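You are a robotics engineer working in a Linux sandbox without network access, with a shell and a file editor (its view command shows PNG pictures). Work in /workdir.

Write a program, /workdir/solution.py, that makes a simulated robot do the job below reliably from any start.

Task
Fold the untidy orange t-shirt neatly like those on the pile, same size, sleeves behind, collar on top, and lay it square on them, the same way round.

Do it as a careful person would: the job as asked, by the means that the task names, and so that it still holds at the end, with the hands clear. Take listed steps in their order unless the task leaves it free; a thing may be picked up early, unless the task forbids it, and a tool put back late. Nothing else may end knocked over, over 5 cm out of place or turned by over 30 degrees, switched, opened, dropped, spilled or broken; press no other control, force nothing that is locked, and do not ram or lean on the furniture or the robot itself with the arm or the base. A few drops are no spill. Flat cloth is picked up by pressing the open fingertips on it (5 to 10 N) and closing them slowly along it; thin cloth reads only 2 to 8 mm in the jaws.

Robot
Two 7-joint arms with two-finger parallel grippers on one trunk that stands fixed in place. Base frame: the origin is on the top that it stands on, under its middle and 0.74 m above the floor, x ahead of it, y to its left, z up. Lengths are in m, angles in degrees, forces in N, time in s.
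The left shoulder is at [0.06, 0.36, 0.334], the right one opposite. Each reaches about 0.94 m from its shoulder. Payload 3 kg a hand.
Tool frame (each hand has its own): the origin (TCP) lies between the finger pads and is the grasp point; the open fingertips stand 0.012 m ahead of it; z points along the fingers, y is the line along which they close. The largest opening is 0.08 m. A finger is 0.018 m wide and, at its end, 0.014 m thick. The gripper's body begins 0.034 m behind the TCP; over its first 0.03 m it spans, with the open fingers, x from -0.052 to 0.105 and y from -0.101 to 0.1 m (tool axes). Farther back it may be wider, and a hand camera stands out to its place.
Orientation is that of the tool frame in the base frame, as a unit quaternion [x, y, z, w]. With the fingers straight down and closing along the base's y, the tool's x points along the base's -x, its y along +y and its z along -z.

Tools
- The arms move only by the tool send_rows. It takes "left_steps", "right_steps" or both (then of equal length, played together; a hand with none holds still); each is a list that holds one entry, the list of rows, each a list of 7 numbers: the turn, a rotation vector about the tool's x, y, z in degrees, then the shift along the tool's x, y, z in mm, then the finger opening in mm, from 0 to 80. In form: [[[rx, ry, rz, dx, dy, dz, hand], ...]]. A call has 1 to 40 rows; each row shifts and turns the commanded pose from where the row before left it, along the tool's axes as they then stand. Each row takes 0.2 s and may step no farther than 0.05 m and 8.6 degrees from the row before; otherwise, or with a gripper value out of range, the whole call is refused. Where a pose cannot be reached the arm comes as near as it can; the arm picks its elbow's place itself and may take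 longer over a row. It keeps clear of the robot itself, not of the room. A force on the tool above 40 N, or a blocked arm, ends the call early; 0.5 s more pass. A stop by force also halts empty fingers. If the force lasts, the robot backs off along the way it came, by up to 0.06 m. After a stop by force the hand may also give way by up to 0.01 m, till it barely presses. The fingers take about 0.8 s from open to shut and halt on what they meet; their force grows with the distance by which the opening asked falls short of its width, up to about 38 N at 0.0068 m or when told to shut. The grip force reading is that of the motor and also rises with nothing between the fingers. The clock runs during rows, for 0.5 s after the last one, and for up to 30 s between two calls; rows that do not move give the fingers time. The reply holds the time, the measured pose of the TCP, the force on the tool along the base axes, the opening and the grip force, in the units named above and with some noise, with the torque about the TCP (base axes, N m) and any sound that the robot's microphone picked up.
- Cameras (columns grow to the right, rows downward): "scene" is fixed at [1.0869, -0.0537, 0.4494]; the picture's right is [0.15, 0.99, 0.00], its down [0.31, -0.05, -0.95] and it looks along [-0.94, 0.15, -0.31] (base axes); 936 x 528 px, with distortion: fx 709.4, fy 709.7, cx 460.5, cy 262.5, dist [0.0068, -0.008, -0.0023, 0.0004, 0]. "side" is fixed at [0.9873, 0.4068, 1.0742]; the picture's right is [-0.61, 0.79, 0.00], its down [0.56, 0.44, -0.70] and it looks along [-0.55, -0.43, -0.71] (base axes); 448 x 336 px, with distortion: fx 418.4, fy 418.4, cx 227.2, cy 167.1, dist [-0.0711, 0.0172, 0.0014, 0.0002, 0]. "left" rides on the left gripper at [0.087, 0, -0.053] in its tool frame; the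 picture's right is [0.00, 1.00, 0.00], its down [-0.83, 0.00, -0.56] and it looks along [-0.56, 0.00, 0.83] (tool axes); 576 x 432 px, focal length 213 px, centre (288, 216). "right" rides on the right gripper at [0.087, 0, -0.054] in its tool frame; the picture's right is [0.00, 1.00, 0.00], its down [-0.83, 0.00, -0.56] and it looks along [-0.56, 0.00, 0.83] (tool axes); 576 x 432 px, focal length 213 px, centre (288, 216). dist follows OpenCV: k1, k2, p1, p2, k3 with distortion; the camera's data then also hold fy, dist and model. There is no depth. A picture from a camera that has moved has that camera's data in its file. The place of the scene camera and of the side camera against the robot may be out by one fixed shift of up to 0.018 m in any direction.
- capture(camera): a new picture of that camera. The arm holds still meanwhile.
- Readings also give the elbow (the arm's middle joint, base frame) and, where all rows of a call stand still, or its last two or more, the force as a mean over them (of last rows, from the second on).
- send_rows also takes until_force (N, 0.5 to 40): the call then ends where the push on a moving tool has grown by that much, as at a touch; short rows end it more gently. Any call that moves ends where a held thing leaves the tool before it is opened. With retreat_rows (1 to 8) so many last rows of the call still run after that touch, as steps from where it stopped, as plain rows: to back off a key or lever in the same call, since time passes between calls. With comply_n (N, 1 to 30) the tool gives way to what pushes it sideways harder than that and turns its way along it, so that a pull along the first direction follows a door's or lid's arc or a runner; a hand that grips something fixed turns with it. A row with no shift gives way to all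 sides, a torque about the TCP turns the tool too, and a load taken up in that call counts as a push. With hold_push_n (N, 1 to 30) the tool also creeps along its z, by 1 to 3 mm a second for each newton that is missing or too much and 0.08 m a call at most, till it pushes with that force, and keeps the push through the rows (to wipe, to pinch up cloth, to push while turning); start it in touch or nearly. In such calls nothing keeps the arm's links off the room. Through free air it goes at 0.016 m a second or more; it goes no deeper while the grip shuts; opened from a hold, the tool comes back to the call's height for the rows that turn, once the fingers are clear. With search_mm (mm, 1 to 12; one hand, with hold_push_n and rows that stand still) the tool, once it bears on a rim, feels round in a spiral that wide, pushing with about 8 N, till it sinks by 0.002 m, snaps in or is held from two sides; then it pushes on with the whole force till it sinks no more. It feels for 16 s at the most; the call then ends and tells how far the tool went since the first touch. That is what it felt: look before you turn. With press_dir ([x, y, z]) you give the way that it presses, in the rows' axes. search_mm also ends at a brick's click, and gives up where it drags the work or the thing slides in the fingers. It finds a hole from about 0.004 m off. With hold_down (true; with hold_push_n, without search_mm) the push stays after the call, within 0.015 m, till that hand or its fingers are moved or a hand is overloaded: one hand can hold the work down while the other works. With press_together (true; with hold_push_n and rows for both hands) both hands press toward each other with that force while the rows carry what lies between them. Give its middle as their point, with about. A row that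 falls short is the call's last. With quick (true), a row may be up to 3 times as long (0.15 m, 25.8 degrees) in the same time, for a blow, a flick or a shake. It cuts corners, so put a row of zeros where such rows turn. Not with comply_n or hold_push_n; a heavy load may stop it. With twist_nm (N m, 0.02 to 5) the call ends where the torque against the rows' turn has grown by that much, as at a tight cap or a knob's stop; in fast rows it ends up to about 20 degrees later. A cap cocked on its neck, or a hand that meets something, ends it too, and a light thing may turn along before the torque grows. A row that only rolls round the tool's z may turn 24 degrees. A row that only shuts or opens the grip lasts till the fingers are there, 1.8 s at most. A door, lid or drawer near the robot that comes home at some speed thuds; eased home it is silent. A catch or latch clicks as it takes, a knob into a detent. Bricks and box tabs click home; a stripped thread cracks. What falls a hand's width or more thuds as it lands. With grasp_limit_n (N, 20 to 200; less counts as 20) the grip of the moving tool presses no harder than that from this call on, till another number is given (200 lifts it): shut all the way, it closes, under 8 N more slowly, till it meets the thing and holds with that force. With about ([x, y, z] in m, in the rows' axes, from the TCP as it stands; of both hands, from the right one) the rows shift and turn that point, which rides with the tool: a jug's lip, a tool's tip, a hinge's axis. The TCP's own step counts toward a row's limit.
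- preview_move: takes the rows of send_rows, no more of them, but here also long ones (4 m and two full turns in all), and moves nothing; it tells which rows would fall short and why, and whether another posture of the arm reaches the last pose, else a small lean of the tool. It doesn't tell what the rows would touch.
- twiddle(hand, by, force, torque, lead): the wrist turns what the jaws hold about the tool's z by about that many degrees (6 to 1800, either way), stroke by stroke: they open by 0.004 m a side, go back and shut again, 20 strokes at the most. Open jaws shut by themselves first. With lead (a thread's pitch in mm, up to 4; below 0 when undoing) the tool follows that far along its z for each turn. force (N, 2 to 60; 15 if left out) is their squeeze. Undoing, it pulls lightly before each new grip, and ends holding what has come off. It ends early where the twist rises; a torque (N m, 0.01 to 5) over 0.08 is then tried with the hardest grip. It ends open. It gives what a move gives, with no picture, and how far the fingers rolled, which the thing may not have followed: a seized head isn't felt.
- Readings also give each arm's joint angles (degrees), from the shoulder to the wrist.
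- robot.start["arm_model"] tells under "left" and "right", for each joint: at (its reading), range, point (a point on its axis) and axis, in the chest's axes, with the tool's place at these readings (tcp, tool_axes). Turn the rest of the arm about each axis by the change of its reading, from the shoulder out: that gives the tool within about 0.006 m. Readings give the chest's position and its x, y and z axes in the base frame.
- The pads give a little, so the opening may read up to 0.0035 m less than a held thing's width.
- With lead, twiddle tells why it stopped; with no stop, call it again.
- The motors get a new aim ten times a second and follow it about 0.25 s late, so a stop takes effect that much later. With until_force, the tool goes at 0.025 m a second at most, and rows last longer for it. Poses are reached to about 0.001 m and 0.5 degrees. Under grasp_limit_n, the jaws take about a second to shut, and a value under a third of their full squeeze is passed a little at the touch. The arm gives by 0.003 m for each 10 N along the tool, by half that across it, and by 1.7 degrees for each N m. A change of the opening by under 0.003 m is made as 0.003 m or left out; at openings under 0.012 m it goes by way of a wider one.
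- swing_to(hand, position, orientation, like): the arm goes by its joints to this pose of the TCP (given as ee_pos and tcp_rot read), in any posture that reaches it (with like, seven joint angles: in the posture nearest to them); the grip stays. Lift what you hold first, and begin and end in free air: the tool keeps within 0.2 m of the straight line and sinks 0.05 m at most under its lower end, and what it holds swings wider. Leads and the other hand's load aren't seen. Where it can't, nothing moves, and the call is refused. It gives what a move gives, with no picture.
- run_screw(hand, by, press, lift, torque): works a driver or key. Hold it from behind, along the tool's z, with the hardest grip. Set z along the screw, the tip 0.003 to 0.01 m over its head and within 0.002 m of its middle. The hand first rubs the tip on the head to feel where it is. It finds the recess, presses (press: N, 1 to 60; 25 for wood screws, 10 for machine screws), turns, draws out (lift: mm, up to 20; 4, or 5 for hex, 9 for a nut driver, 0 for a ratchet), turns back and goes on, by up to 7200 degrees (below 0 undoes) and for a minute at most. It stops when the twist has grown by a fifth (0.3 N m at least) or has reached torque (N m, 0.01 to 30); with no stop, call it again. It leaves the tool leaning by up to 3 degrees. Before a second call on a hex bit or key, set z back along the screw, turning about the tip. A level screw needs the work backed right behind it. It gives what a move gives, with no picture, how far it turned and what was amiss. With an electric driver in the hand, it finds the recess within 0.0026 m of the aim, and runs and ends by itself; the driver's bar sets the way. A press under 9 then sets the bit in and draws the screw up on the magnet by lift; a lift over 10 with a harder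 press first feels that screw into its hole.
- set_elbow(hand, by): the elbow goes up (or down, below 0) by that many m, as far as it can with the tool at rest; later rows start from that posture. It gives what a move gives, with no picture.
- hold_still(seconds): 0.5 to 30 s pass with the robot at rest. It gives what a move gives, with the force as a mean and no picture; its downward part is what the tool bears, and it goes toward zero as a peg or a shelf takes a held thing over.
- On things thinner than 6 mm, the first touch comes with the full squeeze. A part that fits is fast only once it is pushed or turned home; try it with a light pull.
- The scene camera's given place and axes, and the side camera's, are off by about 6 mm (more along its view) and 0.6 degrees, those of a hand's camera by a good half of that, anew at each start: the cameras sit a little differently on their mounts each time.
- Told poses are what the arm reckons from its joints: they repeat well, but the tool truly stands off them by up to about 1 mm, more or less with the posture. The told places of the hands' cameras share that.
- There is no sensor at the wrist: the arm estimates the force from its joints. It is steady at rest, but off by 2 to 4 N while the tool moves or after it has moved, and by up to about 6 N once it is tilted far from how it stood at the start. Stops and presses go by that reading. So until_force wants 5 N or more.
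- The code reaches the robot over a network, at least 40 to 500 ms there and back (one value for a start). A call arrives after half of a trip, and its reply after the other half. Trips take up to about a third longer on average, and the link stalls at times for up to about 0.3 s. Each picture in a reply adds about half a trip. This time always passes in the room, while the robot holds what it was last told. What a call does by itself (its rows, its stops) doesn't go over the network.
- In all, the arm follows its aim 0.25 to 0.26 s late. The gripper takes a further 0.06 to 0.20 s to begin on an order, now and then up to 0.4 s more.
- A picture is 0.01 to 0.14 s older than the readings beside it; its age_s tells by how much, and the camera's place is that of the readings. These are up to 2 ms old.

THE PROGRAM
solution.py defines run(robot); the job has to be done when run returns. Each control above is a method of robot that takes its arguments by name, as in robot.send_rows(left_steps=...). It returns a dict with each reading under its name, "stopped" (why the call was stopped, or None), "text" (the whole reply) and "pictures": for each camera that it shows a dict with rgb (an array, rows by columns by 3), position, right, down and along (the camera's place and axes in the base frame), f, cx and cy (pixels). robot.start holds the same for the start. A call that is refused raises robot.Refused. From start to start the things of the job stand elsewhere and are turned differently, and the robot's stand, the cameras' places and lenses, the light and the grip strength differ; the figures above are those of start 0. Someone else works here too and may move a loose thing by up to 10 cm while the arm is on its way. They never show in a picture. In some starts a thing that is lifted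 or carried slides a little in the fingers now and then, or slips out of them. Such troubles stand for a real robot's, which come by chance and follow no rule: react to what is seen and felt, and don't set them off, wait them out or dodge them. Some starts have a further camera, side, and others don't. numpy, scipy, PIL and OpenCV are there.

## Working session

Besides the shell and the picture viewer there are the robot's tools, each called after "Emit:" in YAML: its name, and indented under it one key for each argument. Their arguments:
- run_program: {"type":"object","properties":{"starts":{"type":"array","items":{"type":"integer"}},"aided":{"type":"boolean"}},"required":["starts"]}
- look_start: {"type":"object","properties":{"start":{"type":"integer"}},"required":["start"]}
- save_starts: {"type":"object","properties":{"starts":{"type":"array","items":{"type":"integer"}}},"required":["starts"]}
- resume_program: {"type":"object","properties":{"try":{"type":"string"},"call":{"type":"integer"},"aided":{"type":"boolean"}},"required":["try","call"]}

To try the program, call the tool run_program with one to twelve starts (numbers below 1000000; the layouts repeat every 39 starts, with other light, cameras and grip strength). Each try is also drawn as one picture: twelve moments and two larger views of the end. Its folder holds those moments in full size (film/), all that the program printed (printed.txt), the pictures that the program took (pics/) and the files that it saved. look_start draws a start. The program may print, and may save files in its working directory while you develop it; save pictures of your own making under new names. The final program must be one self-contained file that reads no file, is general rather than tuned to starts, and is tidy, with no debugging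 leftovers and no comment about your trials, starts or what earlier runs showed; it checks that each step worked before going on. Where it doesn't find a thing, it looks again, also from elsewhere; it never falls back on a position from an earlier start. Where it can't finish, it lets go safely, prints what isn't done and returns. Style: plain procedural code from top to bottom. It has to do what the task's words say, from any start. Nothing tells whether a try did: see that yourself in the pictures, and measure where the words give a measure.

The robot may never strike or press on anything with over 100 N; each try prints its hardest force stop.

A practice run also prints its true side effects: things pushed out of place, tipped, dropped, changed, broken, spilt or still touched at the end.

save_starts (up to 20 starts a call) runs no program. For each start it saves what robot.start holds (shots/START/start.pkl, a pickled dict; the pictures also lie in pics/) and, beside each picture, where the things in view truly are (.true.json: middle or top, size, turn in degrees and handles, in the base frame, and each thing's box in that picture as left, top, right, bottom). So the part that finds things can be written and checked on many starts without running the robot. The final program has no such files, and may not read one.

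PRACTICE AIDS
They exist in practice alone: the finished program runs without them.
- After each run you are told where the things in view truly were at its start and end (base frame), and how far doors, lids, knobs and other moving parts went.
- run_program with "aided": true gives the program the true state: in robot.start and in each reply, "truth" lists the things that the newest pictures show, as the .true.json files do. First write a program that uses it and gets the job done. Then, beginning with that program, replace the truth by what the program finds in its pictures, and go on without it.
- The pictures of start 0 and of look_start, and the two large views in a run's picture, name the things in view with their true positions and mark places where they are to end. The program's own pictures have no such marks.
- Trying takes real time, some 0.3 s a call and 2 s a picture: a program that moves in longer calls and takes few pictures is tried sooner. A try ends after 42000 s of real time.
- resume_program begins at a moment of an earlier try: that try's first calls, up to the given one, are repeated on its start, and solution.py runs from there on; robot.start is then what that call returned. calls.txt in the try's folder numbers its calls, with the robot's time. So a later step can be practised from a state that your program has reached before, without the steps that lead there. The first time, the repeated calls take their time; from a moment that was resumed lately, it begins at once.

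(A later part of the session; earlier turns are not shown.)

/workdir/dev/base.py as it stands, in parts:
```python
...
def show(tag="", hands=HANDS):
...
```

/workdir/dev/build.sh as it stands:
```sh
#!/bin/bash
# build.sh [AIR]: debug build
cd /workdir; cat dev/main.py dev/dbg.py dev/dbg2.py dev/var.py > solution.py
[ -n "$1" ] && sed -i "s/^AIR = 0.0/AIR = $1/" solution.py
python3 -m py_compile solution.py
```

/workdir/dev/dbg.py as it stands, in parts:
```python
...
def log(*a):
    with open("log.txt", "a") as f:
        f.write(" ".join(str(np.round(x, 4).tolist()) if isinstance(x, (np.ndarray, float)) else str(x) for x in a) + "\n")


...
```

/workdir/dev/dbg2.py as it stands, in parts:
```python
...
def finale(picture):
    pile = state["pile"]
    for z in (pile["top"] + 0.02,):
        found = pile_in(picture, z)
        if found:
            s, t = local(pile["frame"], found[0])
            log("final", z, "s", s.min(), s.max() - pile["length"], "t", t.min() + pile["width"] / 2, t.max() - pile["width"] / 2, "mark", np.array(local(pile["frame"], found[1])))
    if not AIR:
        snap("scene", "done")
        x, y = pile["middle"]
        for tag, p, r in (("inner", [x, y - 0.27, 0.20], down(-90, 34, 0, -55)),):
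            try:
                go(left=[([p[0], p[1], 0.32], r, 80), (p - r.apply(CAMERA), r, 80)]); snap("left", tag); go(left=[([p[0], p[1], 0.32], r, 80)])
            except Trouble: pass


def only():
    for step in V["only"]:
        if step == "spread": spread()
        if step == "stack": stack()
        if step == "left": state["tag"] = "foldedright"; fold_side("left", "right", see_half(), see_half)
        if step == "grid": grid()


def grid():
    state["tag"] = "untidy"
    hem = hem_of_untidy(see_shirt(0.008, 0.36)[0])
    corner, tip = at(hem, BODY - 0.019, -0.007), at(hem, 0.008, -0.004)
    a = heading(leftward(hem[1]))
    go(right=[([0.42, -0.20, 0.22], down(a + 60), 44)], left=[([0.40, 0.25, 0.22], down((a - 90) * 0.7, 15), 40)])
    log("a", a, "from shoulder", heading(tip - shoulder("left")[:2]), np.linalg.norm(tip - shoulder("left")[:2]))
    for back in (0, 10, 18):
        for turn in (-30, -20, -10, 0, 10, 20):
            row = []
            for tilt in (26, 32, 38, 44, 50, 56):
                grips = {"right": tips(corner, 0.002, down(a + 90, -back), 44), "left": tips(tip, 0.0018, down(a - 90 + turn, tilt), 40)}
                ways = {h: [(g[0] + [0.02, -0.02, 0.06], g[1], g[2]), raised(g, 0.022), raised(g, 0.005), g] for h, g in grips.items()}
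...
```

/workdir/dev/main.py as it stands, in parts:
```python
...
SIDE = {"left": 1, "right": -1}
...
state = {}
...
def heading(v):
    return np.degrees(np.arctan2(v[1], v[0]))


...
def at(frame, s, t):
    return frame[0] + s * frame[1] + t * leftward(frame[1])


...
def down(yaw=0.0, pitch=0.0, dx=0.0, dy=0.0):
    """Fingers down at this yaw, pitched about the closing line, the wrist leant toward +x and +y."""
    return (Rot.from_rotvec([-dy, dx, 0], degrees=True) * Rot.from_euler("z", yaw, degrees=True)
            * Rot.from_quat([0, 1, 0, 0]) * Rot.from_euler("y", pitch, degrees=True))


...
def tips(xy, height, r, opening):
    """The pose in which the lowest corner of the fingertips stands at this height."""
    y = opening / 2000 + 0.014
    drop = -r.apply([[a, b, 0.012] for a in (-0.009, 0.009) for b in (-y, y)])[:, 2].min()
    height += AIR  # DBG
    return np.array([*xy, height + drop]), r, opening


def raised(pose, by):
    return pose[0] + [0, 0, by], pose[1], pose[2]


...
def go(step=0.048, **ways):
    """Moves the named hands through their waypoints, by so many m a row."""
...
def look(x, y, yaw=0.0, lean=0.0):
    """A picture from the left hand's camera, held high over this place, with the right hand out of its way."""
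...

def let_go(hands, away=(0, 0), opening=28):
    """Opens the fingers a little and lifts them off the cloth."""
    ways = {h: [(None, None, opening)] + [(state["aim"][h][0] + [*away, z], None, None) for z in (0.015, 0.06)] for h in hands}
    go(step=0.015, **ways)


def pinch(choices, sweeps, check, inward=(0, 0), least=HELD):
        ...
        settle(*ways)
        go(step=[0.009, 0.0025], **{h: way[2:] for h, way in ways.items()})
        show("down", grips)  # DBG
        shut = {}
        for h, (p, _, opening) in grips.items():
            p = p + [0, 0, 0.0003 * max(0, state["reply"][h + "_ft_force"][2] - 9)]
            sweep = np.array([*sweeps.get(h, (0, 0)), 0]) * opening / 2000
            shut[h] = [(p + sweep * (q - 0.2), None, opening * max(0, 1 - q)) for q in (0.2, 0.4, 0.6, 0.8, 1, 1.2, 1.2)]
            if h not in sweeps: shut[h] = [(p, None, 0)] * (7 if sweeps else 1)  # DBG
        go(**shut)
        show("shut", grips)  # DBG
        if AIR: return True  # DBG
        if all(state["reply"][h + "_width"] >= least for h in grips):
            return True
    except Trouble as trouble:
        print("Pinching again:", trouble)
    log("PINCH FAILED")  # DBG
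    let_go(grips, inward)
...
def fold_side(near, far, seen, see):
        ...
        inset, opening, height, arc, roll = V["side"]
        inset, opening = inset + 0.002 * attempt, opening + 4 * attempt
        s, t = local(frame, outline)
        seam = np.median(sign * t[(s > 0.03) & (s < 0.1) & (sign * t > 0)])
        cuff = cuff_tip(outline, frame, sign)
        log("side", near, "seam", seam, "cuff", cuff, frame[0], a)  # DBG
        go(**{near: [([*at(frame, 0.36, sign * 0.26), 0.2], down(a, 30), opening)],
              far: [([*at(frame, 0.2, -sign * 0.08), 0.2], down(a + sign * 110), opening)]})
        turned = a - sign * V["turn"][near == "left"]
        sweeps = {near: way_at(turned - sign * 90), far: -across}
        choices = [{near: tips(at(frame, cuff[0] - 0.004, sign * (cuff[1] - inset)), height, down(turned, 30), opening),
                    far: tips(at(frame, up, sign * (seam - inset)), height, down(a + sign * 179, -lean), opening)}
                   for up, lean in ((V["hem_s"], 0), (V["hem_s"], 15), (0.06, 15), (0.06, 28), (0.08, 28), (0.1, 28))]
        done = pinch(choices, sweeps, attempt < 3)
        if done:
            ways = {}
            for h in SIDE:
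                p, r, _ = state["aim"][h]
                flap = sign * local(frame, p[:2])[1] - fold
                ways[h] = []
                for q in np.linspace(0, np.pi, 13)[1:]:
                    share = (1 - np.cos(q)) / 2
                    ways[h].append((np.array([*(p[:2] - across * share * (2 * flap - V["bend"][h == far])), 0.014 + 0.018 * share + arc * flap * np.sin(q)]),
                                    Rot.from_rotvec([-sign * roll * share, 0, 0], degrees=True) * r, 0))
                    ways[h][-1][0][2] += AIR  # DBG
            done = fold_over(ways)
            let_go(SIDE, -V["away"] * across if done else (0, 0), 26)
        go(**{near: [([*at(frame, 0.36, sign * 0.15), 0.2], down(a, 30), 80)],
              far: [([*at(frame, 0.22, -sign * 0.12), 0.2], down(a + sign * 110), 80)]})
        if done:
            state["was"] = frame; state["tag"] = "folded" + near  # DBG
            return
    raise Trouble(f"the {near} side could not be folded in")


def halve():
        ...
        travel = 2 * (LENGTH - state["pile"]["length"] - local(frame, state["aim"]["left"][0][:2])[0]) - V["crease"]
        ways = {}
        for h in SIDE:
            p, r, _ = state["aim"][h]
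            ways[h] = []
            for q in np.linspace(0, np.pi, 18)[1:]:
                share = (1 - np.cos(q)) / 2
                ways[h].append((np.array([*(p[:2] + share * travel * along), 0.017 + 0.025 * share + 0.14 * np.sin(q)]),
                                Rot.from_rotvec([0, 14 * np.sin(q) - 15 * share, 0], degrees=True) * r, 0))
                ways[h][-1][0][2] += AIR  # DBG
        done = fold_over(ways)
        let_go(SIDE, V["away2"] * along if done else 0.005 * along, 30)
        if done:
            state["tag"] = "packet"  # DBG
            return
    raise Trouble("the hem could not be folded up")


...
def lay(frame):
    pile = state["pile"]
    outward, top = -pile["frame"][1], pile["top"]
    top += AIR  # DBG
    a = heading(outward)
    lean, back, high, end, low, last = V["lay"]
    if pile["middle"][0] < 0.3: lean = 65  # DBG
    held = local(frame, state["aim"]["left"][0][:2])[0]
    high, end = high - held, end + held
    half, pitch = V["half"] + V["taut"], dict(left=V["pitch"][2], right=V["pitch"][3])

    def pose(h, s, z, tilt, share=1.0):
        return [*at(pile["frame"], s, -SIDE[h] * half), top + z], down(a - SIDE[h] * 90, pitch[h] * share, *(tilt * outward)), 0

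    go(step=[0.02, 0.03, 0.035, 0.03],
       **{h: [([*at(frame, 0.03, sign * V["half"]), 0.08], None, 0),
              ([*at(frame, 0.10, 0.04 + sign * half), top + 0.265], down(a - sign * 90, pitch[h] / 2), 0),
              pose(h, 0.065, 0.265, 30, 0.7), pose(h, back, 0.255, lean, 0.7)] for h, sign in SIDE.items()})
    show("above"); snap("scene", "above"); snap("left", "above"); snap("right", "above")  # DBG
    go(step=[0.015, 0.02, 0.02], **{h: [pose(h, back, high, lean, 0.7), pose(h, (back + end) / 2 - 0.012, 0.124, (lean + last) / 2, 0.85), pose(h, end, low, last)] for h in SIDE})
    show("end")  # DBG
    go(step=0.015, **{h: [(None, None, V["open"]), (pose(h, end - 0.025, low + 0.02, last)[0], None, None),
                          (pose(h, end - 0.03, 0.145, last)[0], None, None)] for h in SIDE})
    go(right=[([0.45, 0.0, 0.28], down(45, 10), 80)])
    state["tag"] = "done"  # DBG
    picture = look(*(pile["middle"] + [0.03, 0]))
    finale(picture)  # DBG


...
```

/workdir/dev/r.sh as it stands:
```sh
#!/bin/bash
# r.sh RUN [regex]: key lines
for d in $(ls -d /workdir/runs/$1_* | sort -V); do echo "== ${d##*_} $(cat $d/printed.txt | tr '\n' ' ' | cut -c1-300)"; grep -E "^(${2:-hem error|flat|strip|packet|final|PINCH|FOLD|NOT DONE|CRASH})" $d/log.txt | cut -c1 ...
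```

View /workdir/v/a.png

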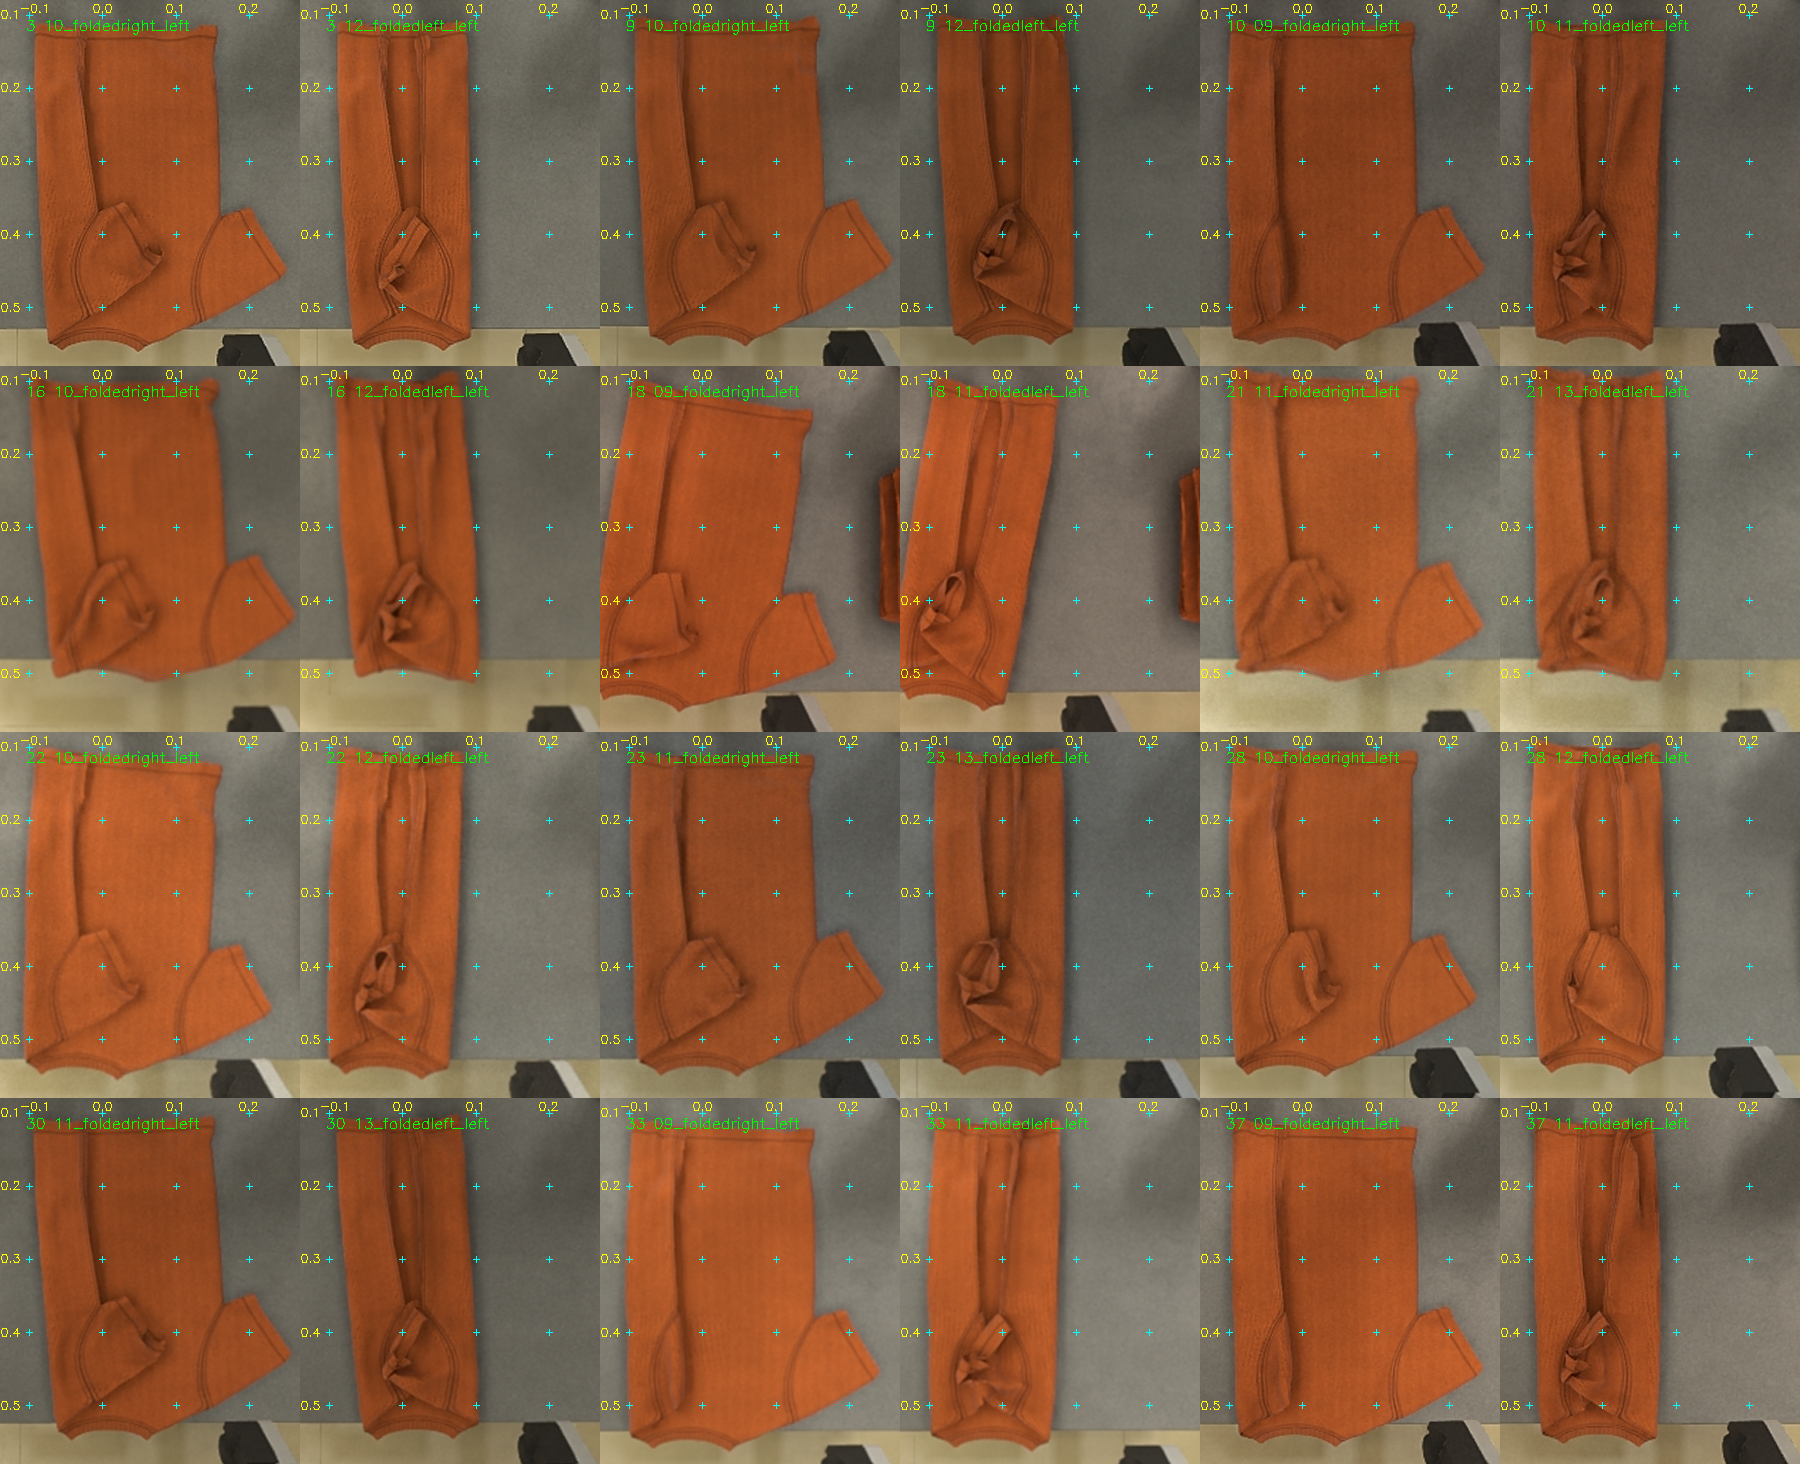

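```bash
cd /workdir; cp dev/main.py keep/main_028.py; cp dev/var.py keep/var_028.py; python3 - <<'EOF'
s=open('dev/main.py').read()
def rep(a,b,n=1):
    global s
    assert s.count(a)==n,(a,s.count(a))
    s=s.replace(a,b)
rep('''def let_go(hands, away=(0, 0), opening=28):
    """Opens the fingers a little and lifts them off the cloth."""
    ways = {h: [(None, None, opening)] + [(state["aim"][h][0] + [*away, z], None, None) for z in (0.015, 0.06)] for h in hands}
''','''def let_go(hands, away=(0, 0), opening=28, rise=0.015):
    """Opens the fingers a little and takes them this way off the cloth."""
    ways = {h: [(None, None, opening)] + [(state["aim"][h][0] + [*away, z], None, None) for z in (rise, 0.06)] for h in hands}
''')
rep('''            if h not in sweeps: shut[h] = [(p, None, 0)] * (7 if sweeps else 1)  # DBG
        go(**shut)''','''        go(**(shut if sweeps else {h: way[-1:] for h, way in shut.items()}))''')
rep('''        turned = a - sign * V["turn"][near == "left"]
''','''        turn = V["turn"][near == "left"]
        turned = a - sign * turn
''')
rep('''        choices = [{near: tips(at(frame, cuff[0] - 0.004, sign * (cuff[1] - inset)), height, down(turned, 30), opening),''',
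'''        choices = [{near: tips(at(frame, cuff[0] - V["cuff"][2], sign * (cuff[1] - V["cuff"][0] - 0.002 * attempt)), height, down(turned, 30), V["cuff"][1] + 4 * attempt),''')
rep('''(2 * flap - V["bend"][h == far])), 0.014 + 0.018 * share + arc * flap * np.sin(q)]),
                                    Rot.from_rotvec([-sign * roll * share, 0, 0], degrees=True) * r, 0))''',
'''(2 * flap - V["bend"][near][h == far])), 0.014 + 0.018 * share + arc * flap * np.sin(q)]),
                                    Rot.from_euler("zx", np.array([2 * turn * V["mirror"], V["roll"]]) * sign * share * (h == near), degrees=True) * r, 0))''')
rep('''            let_go(SIDE, -V["away"] * across if done else (0, 0), 26)''','''            let_go(SIDE, -V["away"][0] * across if done else (0, 0), *V["away"][1:])''')
rep('''[0, 14 * np.sin(q) - 15 * share, 0]''','''[0, 14 * np.sin(q) + V["hrot"] * share, 0]''')
rep('''let_go(SIDE, V["away2"] * along if done else 0.005 * along, 30)''','''let_go(SIDE, V["away2"][0] * along if done else 0.005 * along, *V["away2"][1:])''')
rep('''    if pile["middle"][0] < 0.3: lean = 65  # DBG
''','''    shift = V["shift"][0]
    if pile["middle"][0] < 0.3:
        lean, shift = 65, V["shift"][1]
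    back, end = back - shift * V["shift"][2], end - shift
''')
open('dev/main.py','w').write(s)

s=open('dev/dbg2.py').read()
rep('''            except Trouble: pass

''','''            except Trouble: pass
    if V.get("pat"):
        pat()
        state["tag"] = "patted"; V["pat"] = None
        picture = look(*(pile["middle"] + [0.03, 0]))
        finale(picture)


def pat():
    pile = state["pile"]; top = pile["top"] + AIR
    a = heading(-pile["frame"][1])
    opening, z, places = V["pat"]
    way = [([*at(pile["frame"], places[0][0], places[0][1]), top + 0.12], down(a, 20), opening)]
    step = [0.048]
    for s, t in places:
        p = tips(at(pile["frame"], s, t), pile["top"] + z, down(a, 20), opening)
        way += [raised(p, 0.03), p, p, raised(p, 0.03)]; step += [0.04, 0.012, 0.012, 0.03]
    way += [raised(p, 0.12)]; step += [0.048]
    try: go(step=step, left=way)
    except Trouble as e: log("PAT", e)
    show("pat", ["left"])

''')
open('dev/dbg2.py','w').write(s)
EOF
cat > dev/var.py <<'EOF'

AIR = 0.0
V = {}
S1 = [(0.06, 0.005, 0.003, 50), (0.10, 0.004, 0.002, 50)]
PAT = (30, 0.014, [(s, t) for s in (0.10, 0.06, 0.025) for t in (-0.045, 0.0, 0.045)][::1])
BASE = dict(narrow=0.13, slope=0.045, h1=(35, 27, 0.0045), stroke=S1, hold=0.0, side=(0.008, 36, 0.0012, 0.8, 0), cuff=(0.008, 36, 0.004), turn=(0, 30), mirror=1, roll=0,
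            hem_s=0.04, bend=dict(right=(0.026, 0.002), left=(0.012, 0.002)), away=(0.0, 26, 0.015), less=-0.004,
            halve=(0.008, 36, 0.002, 0.02, 1), crease=0.036, hrot=-15, away2=(0.01, 30, 0.015), last=(0.012, 40, 0.002, -5, 0), half=0.068, taut=0.002, pitch=(-5, -7, -8, -32),
            lay=(50, 0.222, 0.204, 0.017, 0.04, 30), shift=(0.008, 0.02, 1), open=36, pat=None)
BR = dict(away2=(0.035, 18, 0.002))
SM = dict(halve=(0.003, 28, 0.002, 0.02, 1))
H = [{}, BR, dict(hrot=20), SM, dict(BR, hrot=20), dict(SM, **BR, hrot=20)]
C = [{}, dict(cuff=(0.003, 28, 0.003)), dict(away=(0.022, 18, 0.003)), dict(roll=25)]
VARIANTS = {k: {**H[i % 6], **C[i % 4], "pat": PAT if i % 3 == 0 else None} for i, k in enumerate((0, 1, 2, 4, 5, 6, 7, 8, 11, 12, 13, 16))}
EOF
dev/build.sh 0.02
```

```text
(no output)
```

Emit:
run_program:
  starts: [0,4,8,16]
  aided: true

```text
start 0: the program ran to its end; ended at 191 s after 105 calls; force stops 0; side effects: none; picture: runs/029_start0/film.png
truly, at the start (base frame, m): orange t-shirt middle [0.304, -0.005, 0.006], its own corners (two of the hem, then the upper outer ends) [[0.279, -0.062, 0.013], [0.243, 0.258, 0.013], [0.282, -0.024, 0.017], [0.384, -0.023, 0.021]], the middle of its top edge [0.242, -0.182, 0.002], 60% lying open; folded orange t-shirt middle [0.323, 0.432, 0.052], turned 90.0 degrees; folded orange t-shirt middle [0.31, 0.433, 0.031], turned 91.0 degrees; folded orange t-shirt middle [0.319, 0.43, 0.01], turned 89.0 degrees
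truly, at the end (base frame, m): orange t-shirt middle [0.304, -0.005, 0.006], its own corners (two of the hem, then the upper outer ends) [[0.279, -0.062, 0.013], [0.243, 0.258, 0.013], [0.282, -0.024, 0.017], [0.384, -0.023, 0.021]], the middle of its top edge [0.242, -0.182, 0.002], 60% lying open; folded orange t-shirt middle [0.323, 0.432, 0.052], turned 90.0 degrees; folded orange t-shirt middle [0.31, 0.433, 0.031], turned 91.0 degrees; folded orange t-shirt middle [0.319, 0.43, 0.01], turned 89.0 degrees
The shirt lies folded on the pile.

start 4: the program ran to its end; ended at 189 s after 105 calls; force stops 0; side effects: none; picture: runs/029_start4/film.png
truly, at the start (base frame, m): orange t-shirt middle [0.321, -0.04, 0.006], its own corners (two of the hem, then the upper outer ends) [[0.3, -0.099, 0.013], [0.237, 0.217, 0.013], [0.3, -0.061, 0.017], [0.402, -0.051, 0.021]], the middle of its top edge [0.274, -0.222, 0.002], 60% lying open; folded orange t-shirt middle [0.323, 0.432, 0.052], turned 90.0 degrees; folded orange t-shirt middle [0.31, 0.433, 0.031], turned 91.0 degrees; folded orange t-shirt middle [0.319, 0.43, 0.01], turned 89.0 degrees
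truly, at the end (base frame, m): orange t-shirt middle [0.321, -0.04, 0.006], its own corners (two of the hem, then the upper outer ends) [[0.3, -0.099, 0.013], [0.237, 0.217, 0.013], [0.3, -0.061, 0.017], [0.402, -0.051, 0.021]], the middle of its top edge [0.274, -0.222, 0.002], 60% lying open; folded orange t-shirt middle [0.323, 0.432, 0.052], turned 90.0 degrees; folded orange t-shirt middle [0.31, 0.433, 0.031], turned 91.0 degrees; folded orange t-shirt middle [0.319, 0.43, 0.01], turned 89.0 degrees
The shirt lies folded on the pile.

start 8: the program ran to its end; ended at 172 s after 100 calls; force stops 0; side effects: none; picture: runs/029_start8/film.png
truly, at the start (base frame, m): orange t-shirt middle [0.221, -0.012, 0.006], its own corners (two of the hem, then the upper outer ends) [[0.191, -0.066, 0.013], [0.183, 0.255, 0.013], [0.197, -0.028, 0.017], [0.299, -0.036, 0.021]], the middle of its top edge [0.144, -0.183, 0.002], 60% lying open; folded orange t-shirt middle [0.323, 0.432, 0.052], turned 90.0 degrees; folded orange t-shirt middle [0.31, 0.433, 0.031], turned 91.0 degrees; folded orange t-shirt middle [0.319, 0.43, 0.01], turned 89.0 degrees
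truly, at the end (base frame, m): orange t-shirt middle [0.221, -0.012, 0.006], its own corners (two of the hem, then the upper outer ends) [[0.191, -0.066, 0.013], [0.182, 0.255, 0.013], [0.197, -0.028, 0.017], [0.299, -0.036, 0.021]], the middle of its top edge [0.144, -0.183, 0.002], 60% lying open; folded orange t-shirt middle [0.323, 0.432, 0.052], turned 90.0 degrees; folded orange t-shirt middle [0.31, 0.433, 0.031], turned 91.0 degrees; folded orange t-shirt middle [0.319, 0.43, 0.01], turned 89.0 degrees
The shirt lies folded on the pile.

start 16: the program ran to its end; ended at 166 s after 100 calls; force stops 0; side effects: none; picture: runs/029_start16/film.png
truly, at the start (base frame, m): orange t-shirt middle [0.239, 0.05, 0.006], its own corners (two of the hem, then the upper outer ends) [[0.203, -0.001, 0.013], [0.232, 0.32, 0.013], [0.214, 0.036, 0.017], [0.315, 0.017, 0.021]], the middle of its top edge [0.144, -0.111, 0.002], 60% lying open; folded orange t-shirt middle [0.273, 0.482, 0.052], turned 90.0 degrees; folded orange t-shirt middle [0.26, 0.483, 0.031], turned 91.0 degrees; folded orange t-shirt middle [0.269, 0.48, 0.01], turned 89.0 degrees
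truly, at the end (base frame, m): orange t-shirt middle [0.239, 0.05, 0.006], its own corners (two of the hem, then the upper outer ends) [[0.203, -0.001, 0.013], [0.232, 0.32, 0.013], [0.214, 0.036, 0.017], [0.315, 0.017, 0.021]], the middle of its top edge [0.144, -0.111, 0.002], 60% lying open; folded orange t-shirt middle [0.273, 0.482, 0.052], turned 90.0 degrees; folded orange t-shirt middle [0.26, 0.483, 0.031], turned 91.0 degrees; folded orange t-shirt middle [0.269, 0.48, 0.01], turned 89.0 degrees
The shirt lies folded on the pile.
```

```bash
cd /workdir; dev/r.sh 029 'preview|PAT|NOT DONE|CRASH|PINCH|FOLD|# STOP' 300; grep -n "^AIR" solution.py; dev/build.sh; grep -n "^AIR" solution.py; grep -A3 "^# over" runs/029_start4/log.txt | cut -c1-200; grep -A2 "^# end" runs/029_start16/log.txt | cut -c1-200
```

```text
== start0 The shirt lies folded on the pile. 
== start4 The shirt lies folded on the pile. 
== start8 The shirt lies folded on the pile. 
== start16 The shirt lies folded on the pile. 
921:AIR = 0.02
921:AIR = 0.0
# over t=80.5 real=271 
    l [0.1524, -0.05, 0.0513] e [0.4, 0.3, -0.7] F [2.4, -1.3, -1.4] w 0.0 16.5 [67, 16, 8, 151, -9, 13, -95]
    r [0.4379, 0.0163, 0.0516] e [-0.1, 0.1, -0.4] F [0.8, 0.5, 2.0] w 0.0 16.3 [37, 44, 7, 96, 0, 79, 51]
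half [0.112, 0.0341] 0.0 -0.0 w 0.25 rough 0.0
--
# over t=104.0 real=341 
    l [0.4296, -0.0328, 0.0523] e [0.6, -0.2, 0.3] F [1.3, 0.1, -0.2] w 0.0 16.0 [48, 37, -4, 108, 16, 62, 68]
    r [0.1525, 0.0509, 0.0517] e [0.5, 0.6, -0.3] F [-0.9, 0.8, 1.3] w 0.0 17.1 [58, 17, 15, 150, -19, 14, -88]
strip [0.112, 0.0] 0.0 w 0.1818 l 0.44 out 0.0 [[-90, 90], [-90, 90], [-90, 90], [-90, 90], [-90, 90], [-90, 90], [-90, 90], [-90, 90], [-90, 90]]
--
# over t=129.1 real=418 
    l [0.5103, 0.0705, 0.0627] e [0.6, -0.4, 0.7] F [1.1, -1.3, -2.0] w 0.0 16.7 [30, 25, -1, 134, -42, 11, -20]
    r [0.5101, -0.0722, 0.0617] e [0.4, -1.3, -0.3] F [1.5, 2.2, 0.7] w 0.0 16.5 [22, 26, 6, 133, -51, 12, -14]
pile [0.43, 0.4331] -179.6104 w 0.1779 l 0.2143 z 0.0558 mark [0.0652, 0.0016]
# end t=157.8 real=538 
    l [0.3698, 0.5534, 0.113] e [-2.3, 0.5, -0.8] F [1.5, 0.2, -0.3] w 0.0 26.7 [-9, 10, -19, 141, -4, 60, -114]
    r [0.3733, 0.4126, 0.1138] e [1.5, -0.3, -0.0] F [0.4, 1.5, -1.8] w 0.0 30.6 [41, 71, 39, 58, 7, 44, -34]
```

Emit:
run_program:
  starts: [0,1,2,4,5,6,7,8,11,12,13,16]
  aided: true

```text
start 0: the program ran to its end; ended at 209 s after 110 calls; force stops 0; side effects: none; picture: runs/030_start0/film.png
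truly, at the start (base frame, m): orange t-shirt middle [0.304, -0.005, 0.006], its own corners (two of the hem, then the upper outer ends) [[0.279, -0.062, 0.013], [0.243, 0.258, 0.013], [0.282, -0.024, 0.017], [0.384, -0.023, 0.021]], the middle of its top edge [0.242, -0.182, 0.002], 60% lying open; folded orange t-shirt middle [0.323, 0.432, 0.052], turned 90.0 degrees; folded orange t-shirt middle [0.31, 0.433, 0.031], turned 91.0 degrees; folded orange t-shirt middle [0.319, 0.43, 0.01], turned 89.0 degrees
truly, at the end (base frame, m): orange t-shirt middle [0.333, 0.431, 0.074], its own corners (two of the hem, then the upper outer ends) [[0.231, 0.378, 0.071], [0.229, 0.475, 0.073], [0.306, 0.389, 0.071], [0.302, 0.46, 0.077]], the middle of its top edge [0.221, 0.438, 0.066], 28% lying open; folded orange t-shirt middle [0.323, 0.432, 0.052], turned 90.0 degrees; folded orange t-shirt middle [0.31, 0.433, 0.031], turned 91.0 degrees; folded orange t-shirt middle [0.319, 0.43, 0.01], turned 89.0 degrees
The shirt lies folded on the pile.

start 1: the program ran to its end; ended at 178 s after 100 calls; force stops 0; side effects: none; picture: runs/030_start1/film.png
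truly, at the start (base frame, m): orange t-shirt middle [0.314, -0.012, 0.006], its own corners (two of the hem, then the upper outer ends) [[0.293, -0.071, 0.013], [0.231, 0.245, 0.013], [0.293, -0.032, 0.017], [0.395, -0.023, 0.021]], the middle of its top edge [0.266, -0.193, 0.002], 60% lying open; folded orange t-shirt middle [0.323, 0.432, 0.052], turned 90.0 degrees; folded orange t-shirt middle [0.31, 0.433, 0.031], turned 91.0 degrees; folded orange t-shirt middle [0.319, 0.43, 0.01], turned 89.0 degrees
truly, at the end (base frame, m): orange t-shirt middle [0.324, 0.434, 0.074], its own corners (two of the hem, then the upper outer ends) [[0.223, 0.371, 0.07], [0.225, 0.469, 0.07], [0.279, 0.396, 0.071], [0.286, 0.479, 0.076]], the middle of its top edge [0.211, 0.425, 0.064], 28% lying open; folded orange t-shirt middle [0.323, 0.432, 0.052], turned 90.0 degrees; folded orange t-shirt middle [0.31, 0.433, 0.031], turned 91.0 degrees; folded orange t-shirt middle [0.319, 0.43, 0.01], turned 89.0 degrees
The shirt lies folded on the pile.

start 2: the program ran to its end; ended at 208 s after 100 calls; force stops 0; side effects: none; picture: runs/030_start2/film.png
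truly, at the start (base frame, m): orange t-shirt middle [0.229, -0.015, 0.006], its own corners (two of the hem, then the upper outer ends) [[0.19, -0.063, 0.013], [0.24, 0.255, 0.013], [0.203, -0.027, 0.017], [0.302, -0.053, 0.021]], the middle of its top edge [0.122, -0.169, 0.002], 60% lying open; folded orange t-shirt middle [0.323, 0.432, 0.052], turned 90.0 degrees; folded orange t-shirt middle [0.31, 0.433, 0.031], turned 91.0 degrees; folded orange t-shirt middle [0.319, 0.43, 0.01], turned 89.0 degrees
truly, at the end (base frame, m): orange t-shirt middle [0.33, 0.434, 0.075], its own corners (two of the hem, then the upper outer ends) [[0.248, 0.402, 0.072], [0.234, 0.466, 0.07], [0.296, 0.383, 0.071], [0.3, 0.48, 0.077]], the middle of its top edge [0.208, 0.439, 0.063], 27% lying open; folded orange t-shirt middle [0.323, 0.432, 0.052], turned 90.0 degrees; folded orange t-shirt middle [0.31, 0.433, 0.031], turned 91.0 degrees; folded orange t-shirt middle [0.319, 0.43, 0.01], turned 89.0 degrees
The shirt lies folded on the pile.

start 4: the program ran to its end; ended at 207 s after 110 calls; force stops 0; side effects: none; picture: runs/030_start4/film.png
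truly, at the start (base frame, m): orange t-shirt middle [0.321, -0.04, 0.006], its own corners (two of the hem, then the upper outer ends) [[0.3, -0.099, 0.013], [0.237, 0.217, 0.013], [0.3, -0.061, 0.017], [0.402, -0.051, 0.021]], the middle of its top edge [0.274, -0.222, 0.002], 60% lying open; folded orange t-shirt middle [0.323, 0.432, 0.052], turned 90.0 degrees; folded orange t-shirt middle [0.31, 0.433, 0.031], turned 91.0 degrees; folded orange t-shirt middle [0.319, 0.43, 0.01], turned 89.0 degrees
truly, at the end (base frame, m): orange t-shirt middle [0.328, 0.438, 0.073], its own corners (two of the hem, then the upper outer ends) [[0.225, 0.377, 0.071], [0.222, 0.492, 0.068], [0.293, 0.402, 0.068], [0.294, 0.48, 0.075]], the middle of its top edge [0.216, 0.448, 0.065], 29% lying open; folded orange t-shirt middle [0.323, 0.432, 0.052], turned 90.0 degrees; folded orange t-shirt middle [0.31, 0.433, 0.031], turned 91.0 degrees; folded orange t-shirt middle [0.319, 0.43, 0.01], turned 89.0 degrees
The shirt lies folded on the pile.

start 5: the program ran to its end; ended at 184 s after 100 calls; force stops 0; side effects: none; picture: runs/030_start5/film.png
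truly, at the start (base frame, m): orange t-shirt middle [0.233, -0.03, 0.006], its own corners (two of the hem, then the upper outer ends) [[0.212, -0.088, 0.013], [0.155, 0.228, 0.013], [0.213, -0.05, 0.017], [0.315, -0.042, 0.021]], the middle of its top edge [0.183, -0.211, 0.002], 60% lying open; folded orange t-shirt middle [0.323, 0.382, 0.052], turned 90.0 degrees; folded orange t-shirt middle [0.31, 0.383, 0.031], turned 91.0 degrees; folded orange t-shirt middle [0.319, 0.38, 0.01], turned 89.0 degrees
truly, at the end (base frame, m): orange t-shirt middle [0.328, 0.385, 0.077], its own corners (two of the hem, then the upper outer ends) [[0.23, 0.32, 0.069], [0.241, 0.458, 0.066], [0.292, 0.352, 0.067], [0.303, 0.439, 0.09]], the middle of its top edge [0.212, 0.375, 0.064], 28% lying open; folded orange t-shirt middle [0.323, 0.382, 0.052], turned 90.0 degrees; folded orange t-shirt middle [0.31, 0.383, 0.031], turned 91.0 degrees; folded orange t-shirt middle [0.319, 0.38, 0.01], turned 89.0 degrees
The shirt lies folded on the pile.

start 6: the program ran to its end; ended at 167 s after 100 calls; force stops 0; side effects: none; picture: runs/030_start6/film.png
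truly, at the start (base frame, m): orange t-shirt middle [0.241, -0.038, 0.006], its own corners (two of the hem, then the upper outer ends) [[0.219, -0.096, 0.013], [0.166, 0.221, 0.013], [0.22, -0.058, 0.017], [0.323, -0.051, 0.021]], the middle of its top edge [0.189, -0.218, 0.002], 60% lying open; folded orange t-shirt middle [0.323, 0.432, 0.052], turned 90.0 degrees; folded orange t-shirt middle [0.31, 0.433, 0.031], turned 91.0 degrees; folded orange t-shirt middle [0.319, 0.43, 0.01], turned 89.0 degrees
truly, at the end (base frame, m): orange t-shirt middle [0.33, 0.431, 0.075], its own corners (two of the hem, then the upper outer ends) [[0.242, 0.38, 0.071], [0.239, 0.473, 0.067], [0.293, 0.382, 0.071], [0.286, 0.467, 0.075]], the middle of its top edge [0.211, 0.436, 0.064], 28% lying open; folded orange t-shirt middle [0.323, 0.432, 0.052], turned 90.0 degrees; folded orange t-shirt middle [0.31, 0.433, 0.031], turned 91.0 degrees; folded orange t-shirt middle [0.319, 0.43, 0.01], turned 89.0 degrees
The shirt lies folded on the pile.

start 7: the program ran to its end; ended at 196 s after 110 calls; force stops 0; side effects: none; picture: runs/030_start7/film.png
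truly, at the start (base frame, m): orange t-shirt middle [0.247, -0.004, 0.006], its own corners (two of the hem, then the upper outer ends) [[0.211, -0.054, 0.013], [0.243, 0.266, 0.013], [0.222, -0.017, 0.017], [0.322, -0.038, 0.021]], the middle of its top edge [0.149, -0.163, 0.002], 60% lying open; folded orange t-shirt middle [0.323, 0.432, 0.052], turned 90.0 degrees; folded orange t-shirt middle [0.31, 0.433, 0.031], turned 91.0 degrees; folded orange t-shirt middle [0.319, 0.43, 0.01], turned 89.0 degrees
truly, at the end (base frame, m): orange t-shirt middle [0.333, 0.433, 0.073], its own corners (two of the hem, then the upper outer ends) [[0.231, 0.379, 0.068], [0.228, 0.476, 0.068], [0.304, 0.389, 0.071], [0.317, 0.49, 0.076]], the middle of its top edge [0.219, 0.436, 0.064], 28% lying open; folded orange t-shirt middle [0.323, 0.432, 0.052], turned 90.0 degrees; folded orange t-shirt middle [0.31, 0.433, 0.031], turned 91.0 degrees; folded orange t-shirt middle [0.319, 0.43, 0.01], turned 89.0 degrees
The shirt lies folded on the pile.

start 8: the program ran to its end; ended at 183 s after 100 calls; force stops 0; side effects: none; picture: runs/030_start8/film.png
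truly, at the start (base frame, m): orange t-shirt middle [0.221, -0.012, 0.006], its own corners (two of the hem, then the upper outer ends) [[0.191, -0.066, 0.013], [0.183, 0.255, 0.013], [0.197, -0.028, 0.017], [0.299, -0.036, 0.021]], the middle of its top edge [0.144, -0.183, 0.002], 60% lying open; folded orange t-shirt middle [0.323, 0.432, 0.052], turned 90.0 degrees; folded orange t-shirt middle [0.31, 0.433, 0.031], turned 91.0 degrees; folded orange t-shirt middle [0.319, 0.43, 0.01], turned 89.0 degrees
truly, at the end (base frame, m): orange t-shirt middle [0.326, 0.436, 0.075], its own corners (two of the hem, then the upper outer ends) [[0.234, 0.4, 0.077], [0.232, 0.471, 0.074], [0.286, 0.397, 0.071], [0.3, 0.475, 0.077]], the middle of its top edge [0.211, 0.439, 0.063], 28% lying open; folded orange t-shirt middle [0.323, 0.432, 0.052], turned 90.0 degrees; folded orange t-shirt middle [0.31, 0.433, 0.031], turned 91.0 degrees; folded orange t-shirt middle [0.319, 0.43, 0.01], turned 89.0 degrees
The shirt lies folded on the pile.

start 11: the program ran to its end; ended at 170 s after 100 calls; force stops 0; side effects: none; picture: runs/030_start11/film.png
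truly, at the start (base frame, m): orange t-shirt middle [0.312, -0.024, 0.006], its own corners (two of the hem, then the upper outer ends) [[0.28, -0.078, 0.013], [0.28, 0.244, 0.013], [0.288, -0.04, 0.017], [0.39, -0.051, 0.021]], the middle of its top edge [0.23, -0.193, 0.002], 60% lying open; folded orange t-shirt middle [0.323, 0.432, 0.052], turned 90.0 degrees; folded orange t-shirt middle [0.31, 0.433, 0.031], turned 91.0 degrees; folded orange t-shirt middle [0.319, 0.43, 0.01], turned 89.0 degrees
truly, at the end (base frame, m): orange t-shirt middle [0.328, 0.436, 0.074], its own corners (two of the hem, then the upper outer ends) [[0.229, 0.368, 0.069], [0.233, 0.495, 0.067], [0.285, 0.402, 0.067], [0.304, 0.495, 0.076]], the middle of its top edge [0.209, 0.426, 0.063], 29% lying open; folded orange t-shirt middle [0.323, 0.432, 0.052], turned 90.0 degrees; folded orange t-shirt middle [0.31, 0.433, 0.031], turned 91.0 degrees; folded orange t-shirt middle [0.319, 0.43, 0.01], turned 89.0 degrees
The shirt lies folded on the pile.

start 12: the program ran to its end; ended at 231 s after 110 calls; force stops 0; side effects: none; picture: runs/030_start12/film.png
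truly, at the start (base frame, m): orange t-shirt middle [0.293, -0.032, 0.006], its own corners (two of the hem, then the upper outer ends) [[0.268, -0.089, 0.013], [0.231, 0.231, 0.013], [0.271, -0.051, 0.017], [0.374, -0.049, 0.021]], the middle of its top edge [0.232, -0.209, 0.002], 61% lying open; folded orange t-shirt middle [0.323, 0.432, 0.052], turned 90.0 degrees; folded orange t-shirt middle [0.31, 0.433, 0.031], turned 91.0 degrees; folded orange t-shirt middle [0.319, 0.43, 0.01], turned 89.0 degrees
truly, at the end (base frame, m): orange t-shirt middle [0.33, 0.433, 0.074], its own corners (two of the hem, then the upper outer ends) [[0.229, 0.379, 0.067], [0.25, 0.474, 0.076], [0.301, 0.377, 0.072], [0.297, 0.479, 0.078]], the middle of its top edge [0.212, 0.428, 0.064], 27% lying open; folded orange t-shirt middle [0.323, 0.432, 0.052], turned 90.0 degrees; folded orange t-shirt middle [0.31, 0.433, 0.031], turned 91.0 degrees; folded orange t-shirt middle [0.319, 0.43, 0.01], turned 89.0 degrees
The shirt lies folded on the pile.

start 13: the program ran to its end; ended at 206 s after 115 calls; force stops 0; side effects: none; picture: runs/030_start13/film.png
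truly, at the start (base frame, m): orange t-shirt middle [0.221, -0.02, 0.006], its own corners (two of the hem, then the upper outer ends) [[0.176, -0.062, 0.013], [0.268, 0.246, 0.013], [0.194, -0.028, 0.017], [0.288, -0.067, 0.021]], the middle of its top edge [0.095, -0.158, 0.002], 60% lying open; folded orange t-shirt middle [0.323, 0.432, 0.052], turned 90.0 degrees; folded orange t-shirt middle [0.31, 0.433, 0.031], turned 91.0 degrees; folded orange t-shirt middle [0.319, 0.43, 0.01], turned 89.0 degrees
truly, at the end (base frame, m): orange t-shirt middle [0.326, 0.434, 0.075], its own corners (two of the hem, then the upper outer ends) [[0.238, 0.351, 0.065], [0.236, 0.48, 0.067], [0.281, 0.397, 0.067], [0.294, 0.481, 0.076]], the middle of its top edge [0.204, 0.421, 0.06], 29% lying open; folded orange t-shirt middle [0.323, 0.432, 0.052], turned 90.0 degrees; folded orange t-shirt middle [0.31, 0.433, 0.031], turned 91.0 degrees; folded orange t-shirt middle [0.319, 0.43, 0.01], turned 89.0 degrees
The shirt lies folded on the pile.

start 16: the program ran to its end; ended at 179 s after 113 calls; force stops 0; side effects: none; picture: runs/030_start16/film.png
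truly, at the start (base frame, m): orange t-shirt middle [0.239, 0.05, 0.006], its own corners (two of the hem, then the upper outer ends) [[0.203, -0.001, 0.013], [0.232, 0.32, 0.013], [0.214, 0.036, 0.017], [0.315, 0.017, 0.021]], the middle of its top edge [0.144, -0.111, 0.002], 60% lying open; folded orange t-shirt middle [0.273, 0.482, 0.052], turned 90.0 degrees; folded orange t-shirt middle [0.26, 0.483, 0.031], turned 91.0 degrees; folded orange t-shirt middle [0.269, 0.48, 0.01], turned 89.0 degrees
truly, at the end (base frame, m): orange t-shirt middle [0.282, 0.487, 0.074], its own corners (two of the hem, then the upper outer ends) [[0.207, 0.423, 0.074], [0.199, 0.53, 0.072], [0.235, 0.458, 0.067], [0.225, 0.507, 0.073]], the middle of its top edge [0.157, 0.492, 0.062], 31% lying open; folded orange t-shirt middle [0.273, 0.482, 0.052], turned 90.0 degrees; folded orange t-shirt middle [0.26, 0.483, 0.031], turned 91.0 degrees; folded orange t-shirt middle [0.269, 0.48, 0.01], turned 89.0 degrees
Pinching again: stopped in row 1 (left hand): the arm was blocked (arm near the robot's body); the commanded pose is now the measured one
The shirt lies folded on the pile.
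```

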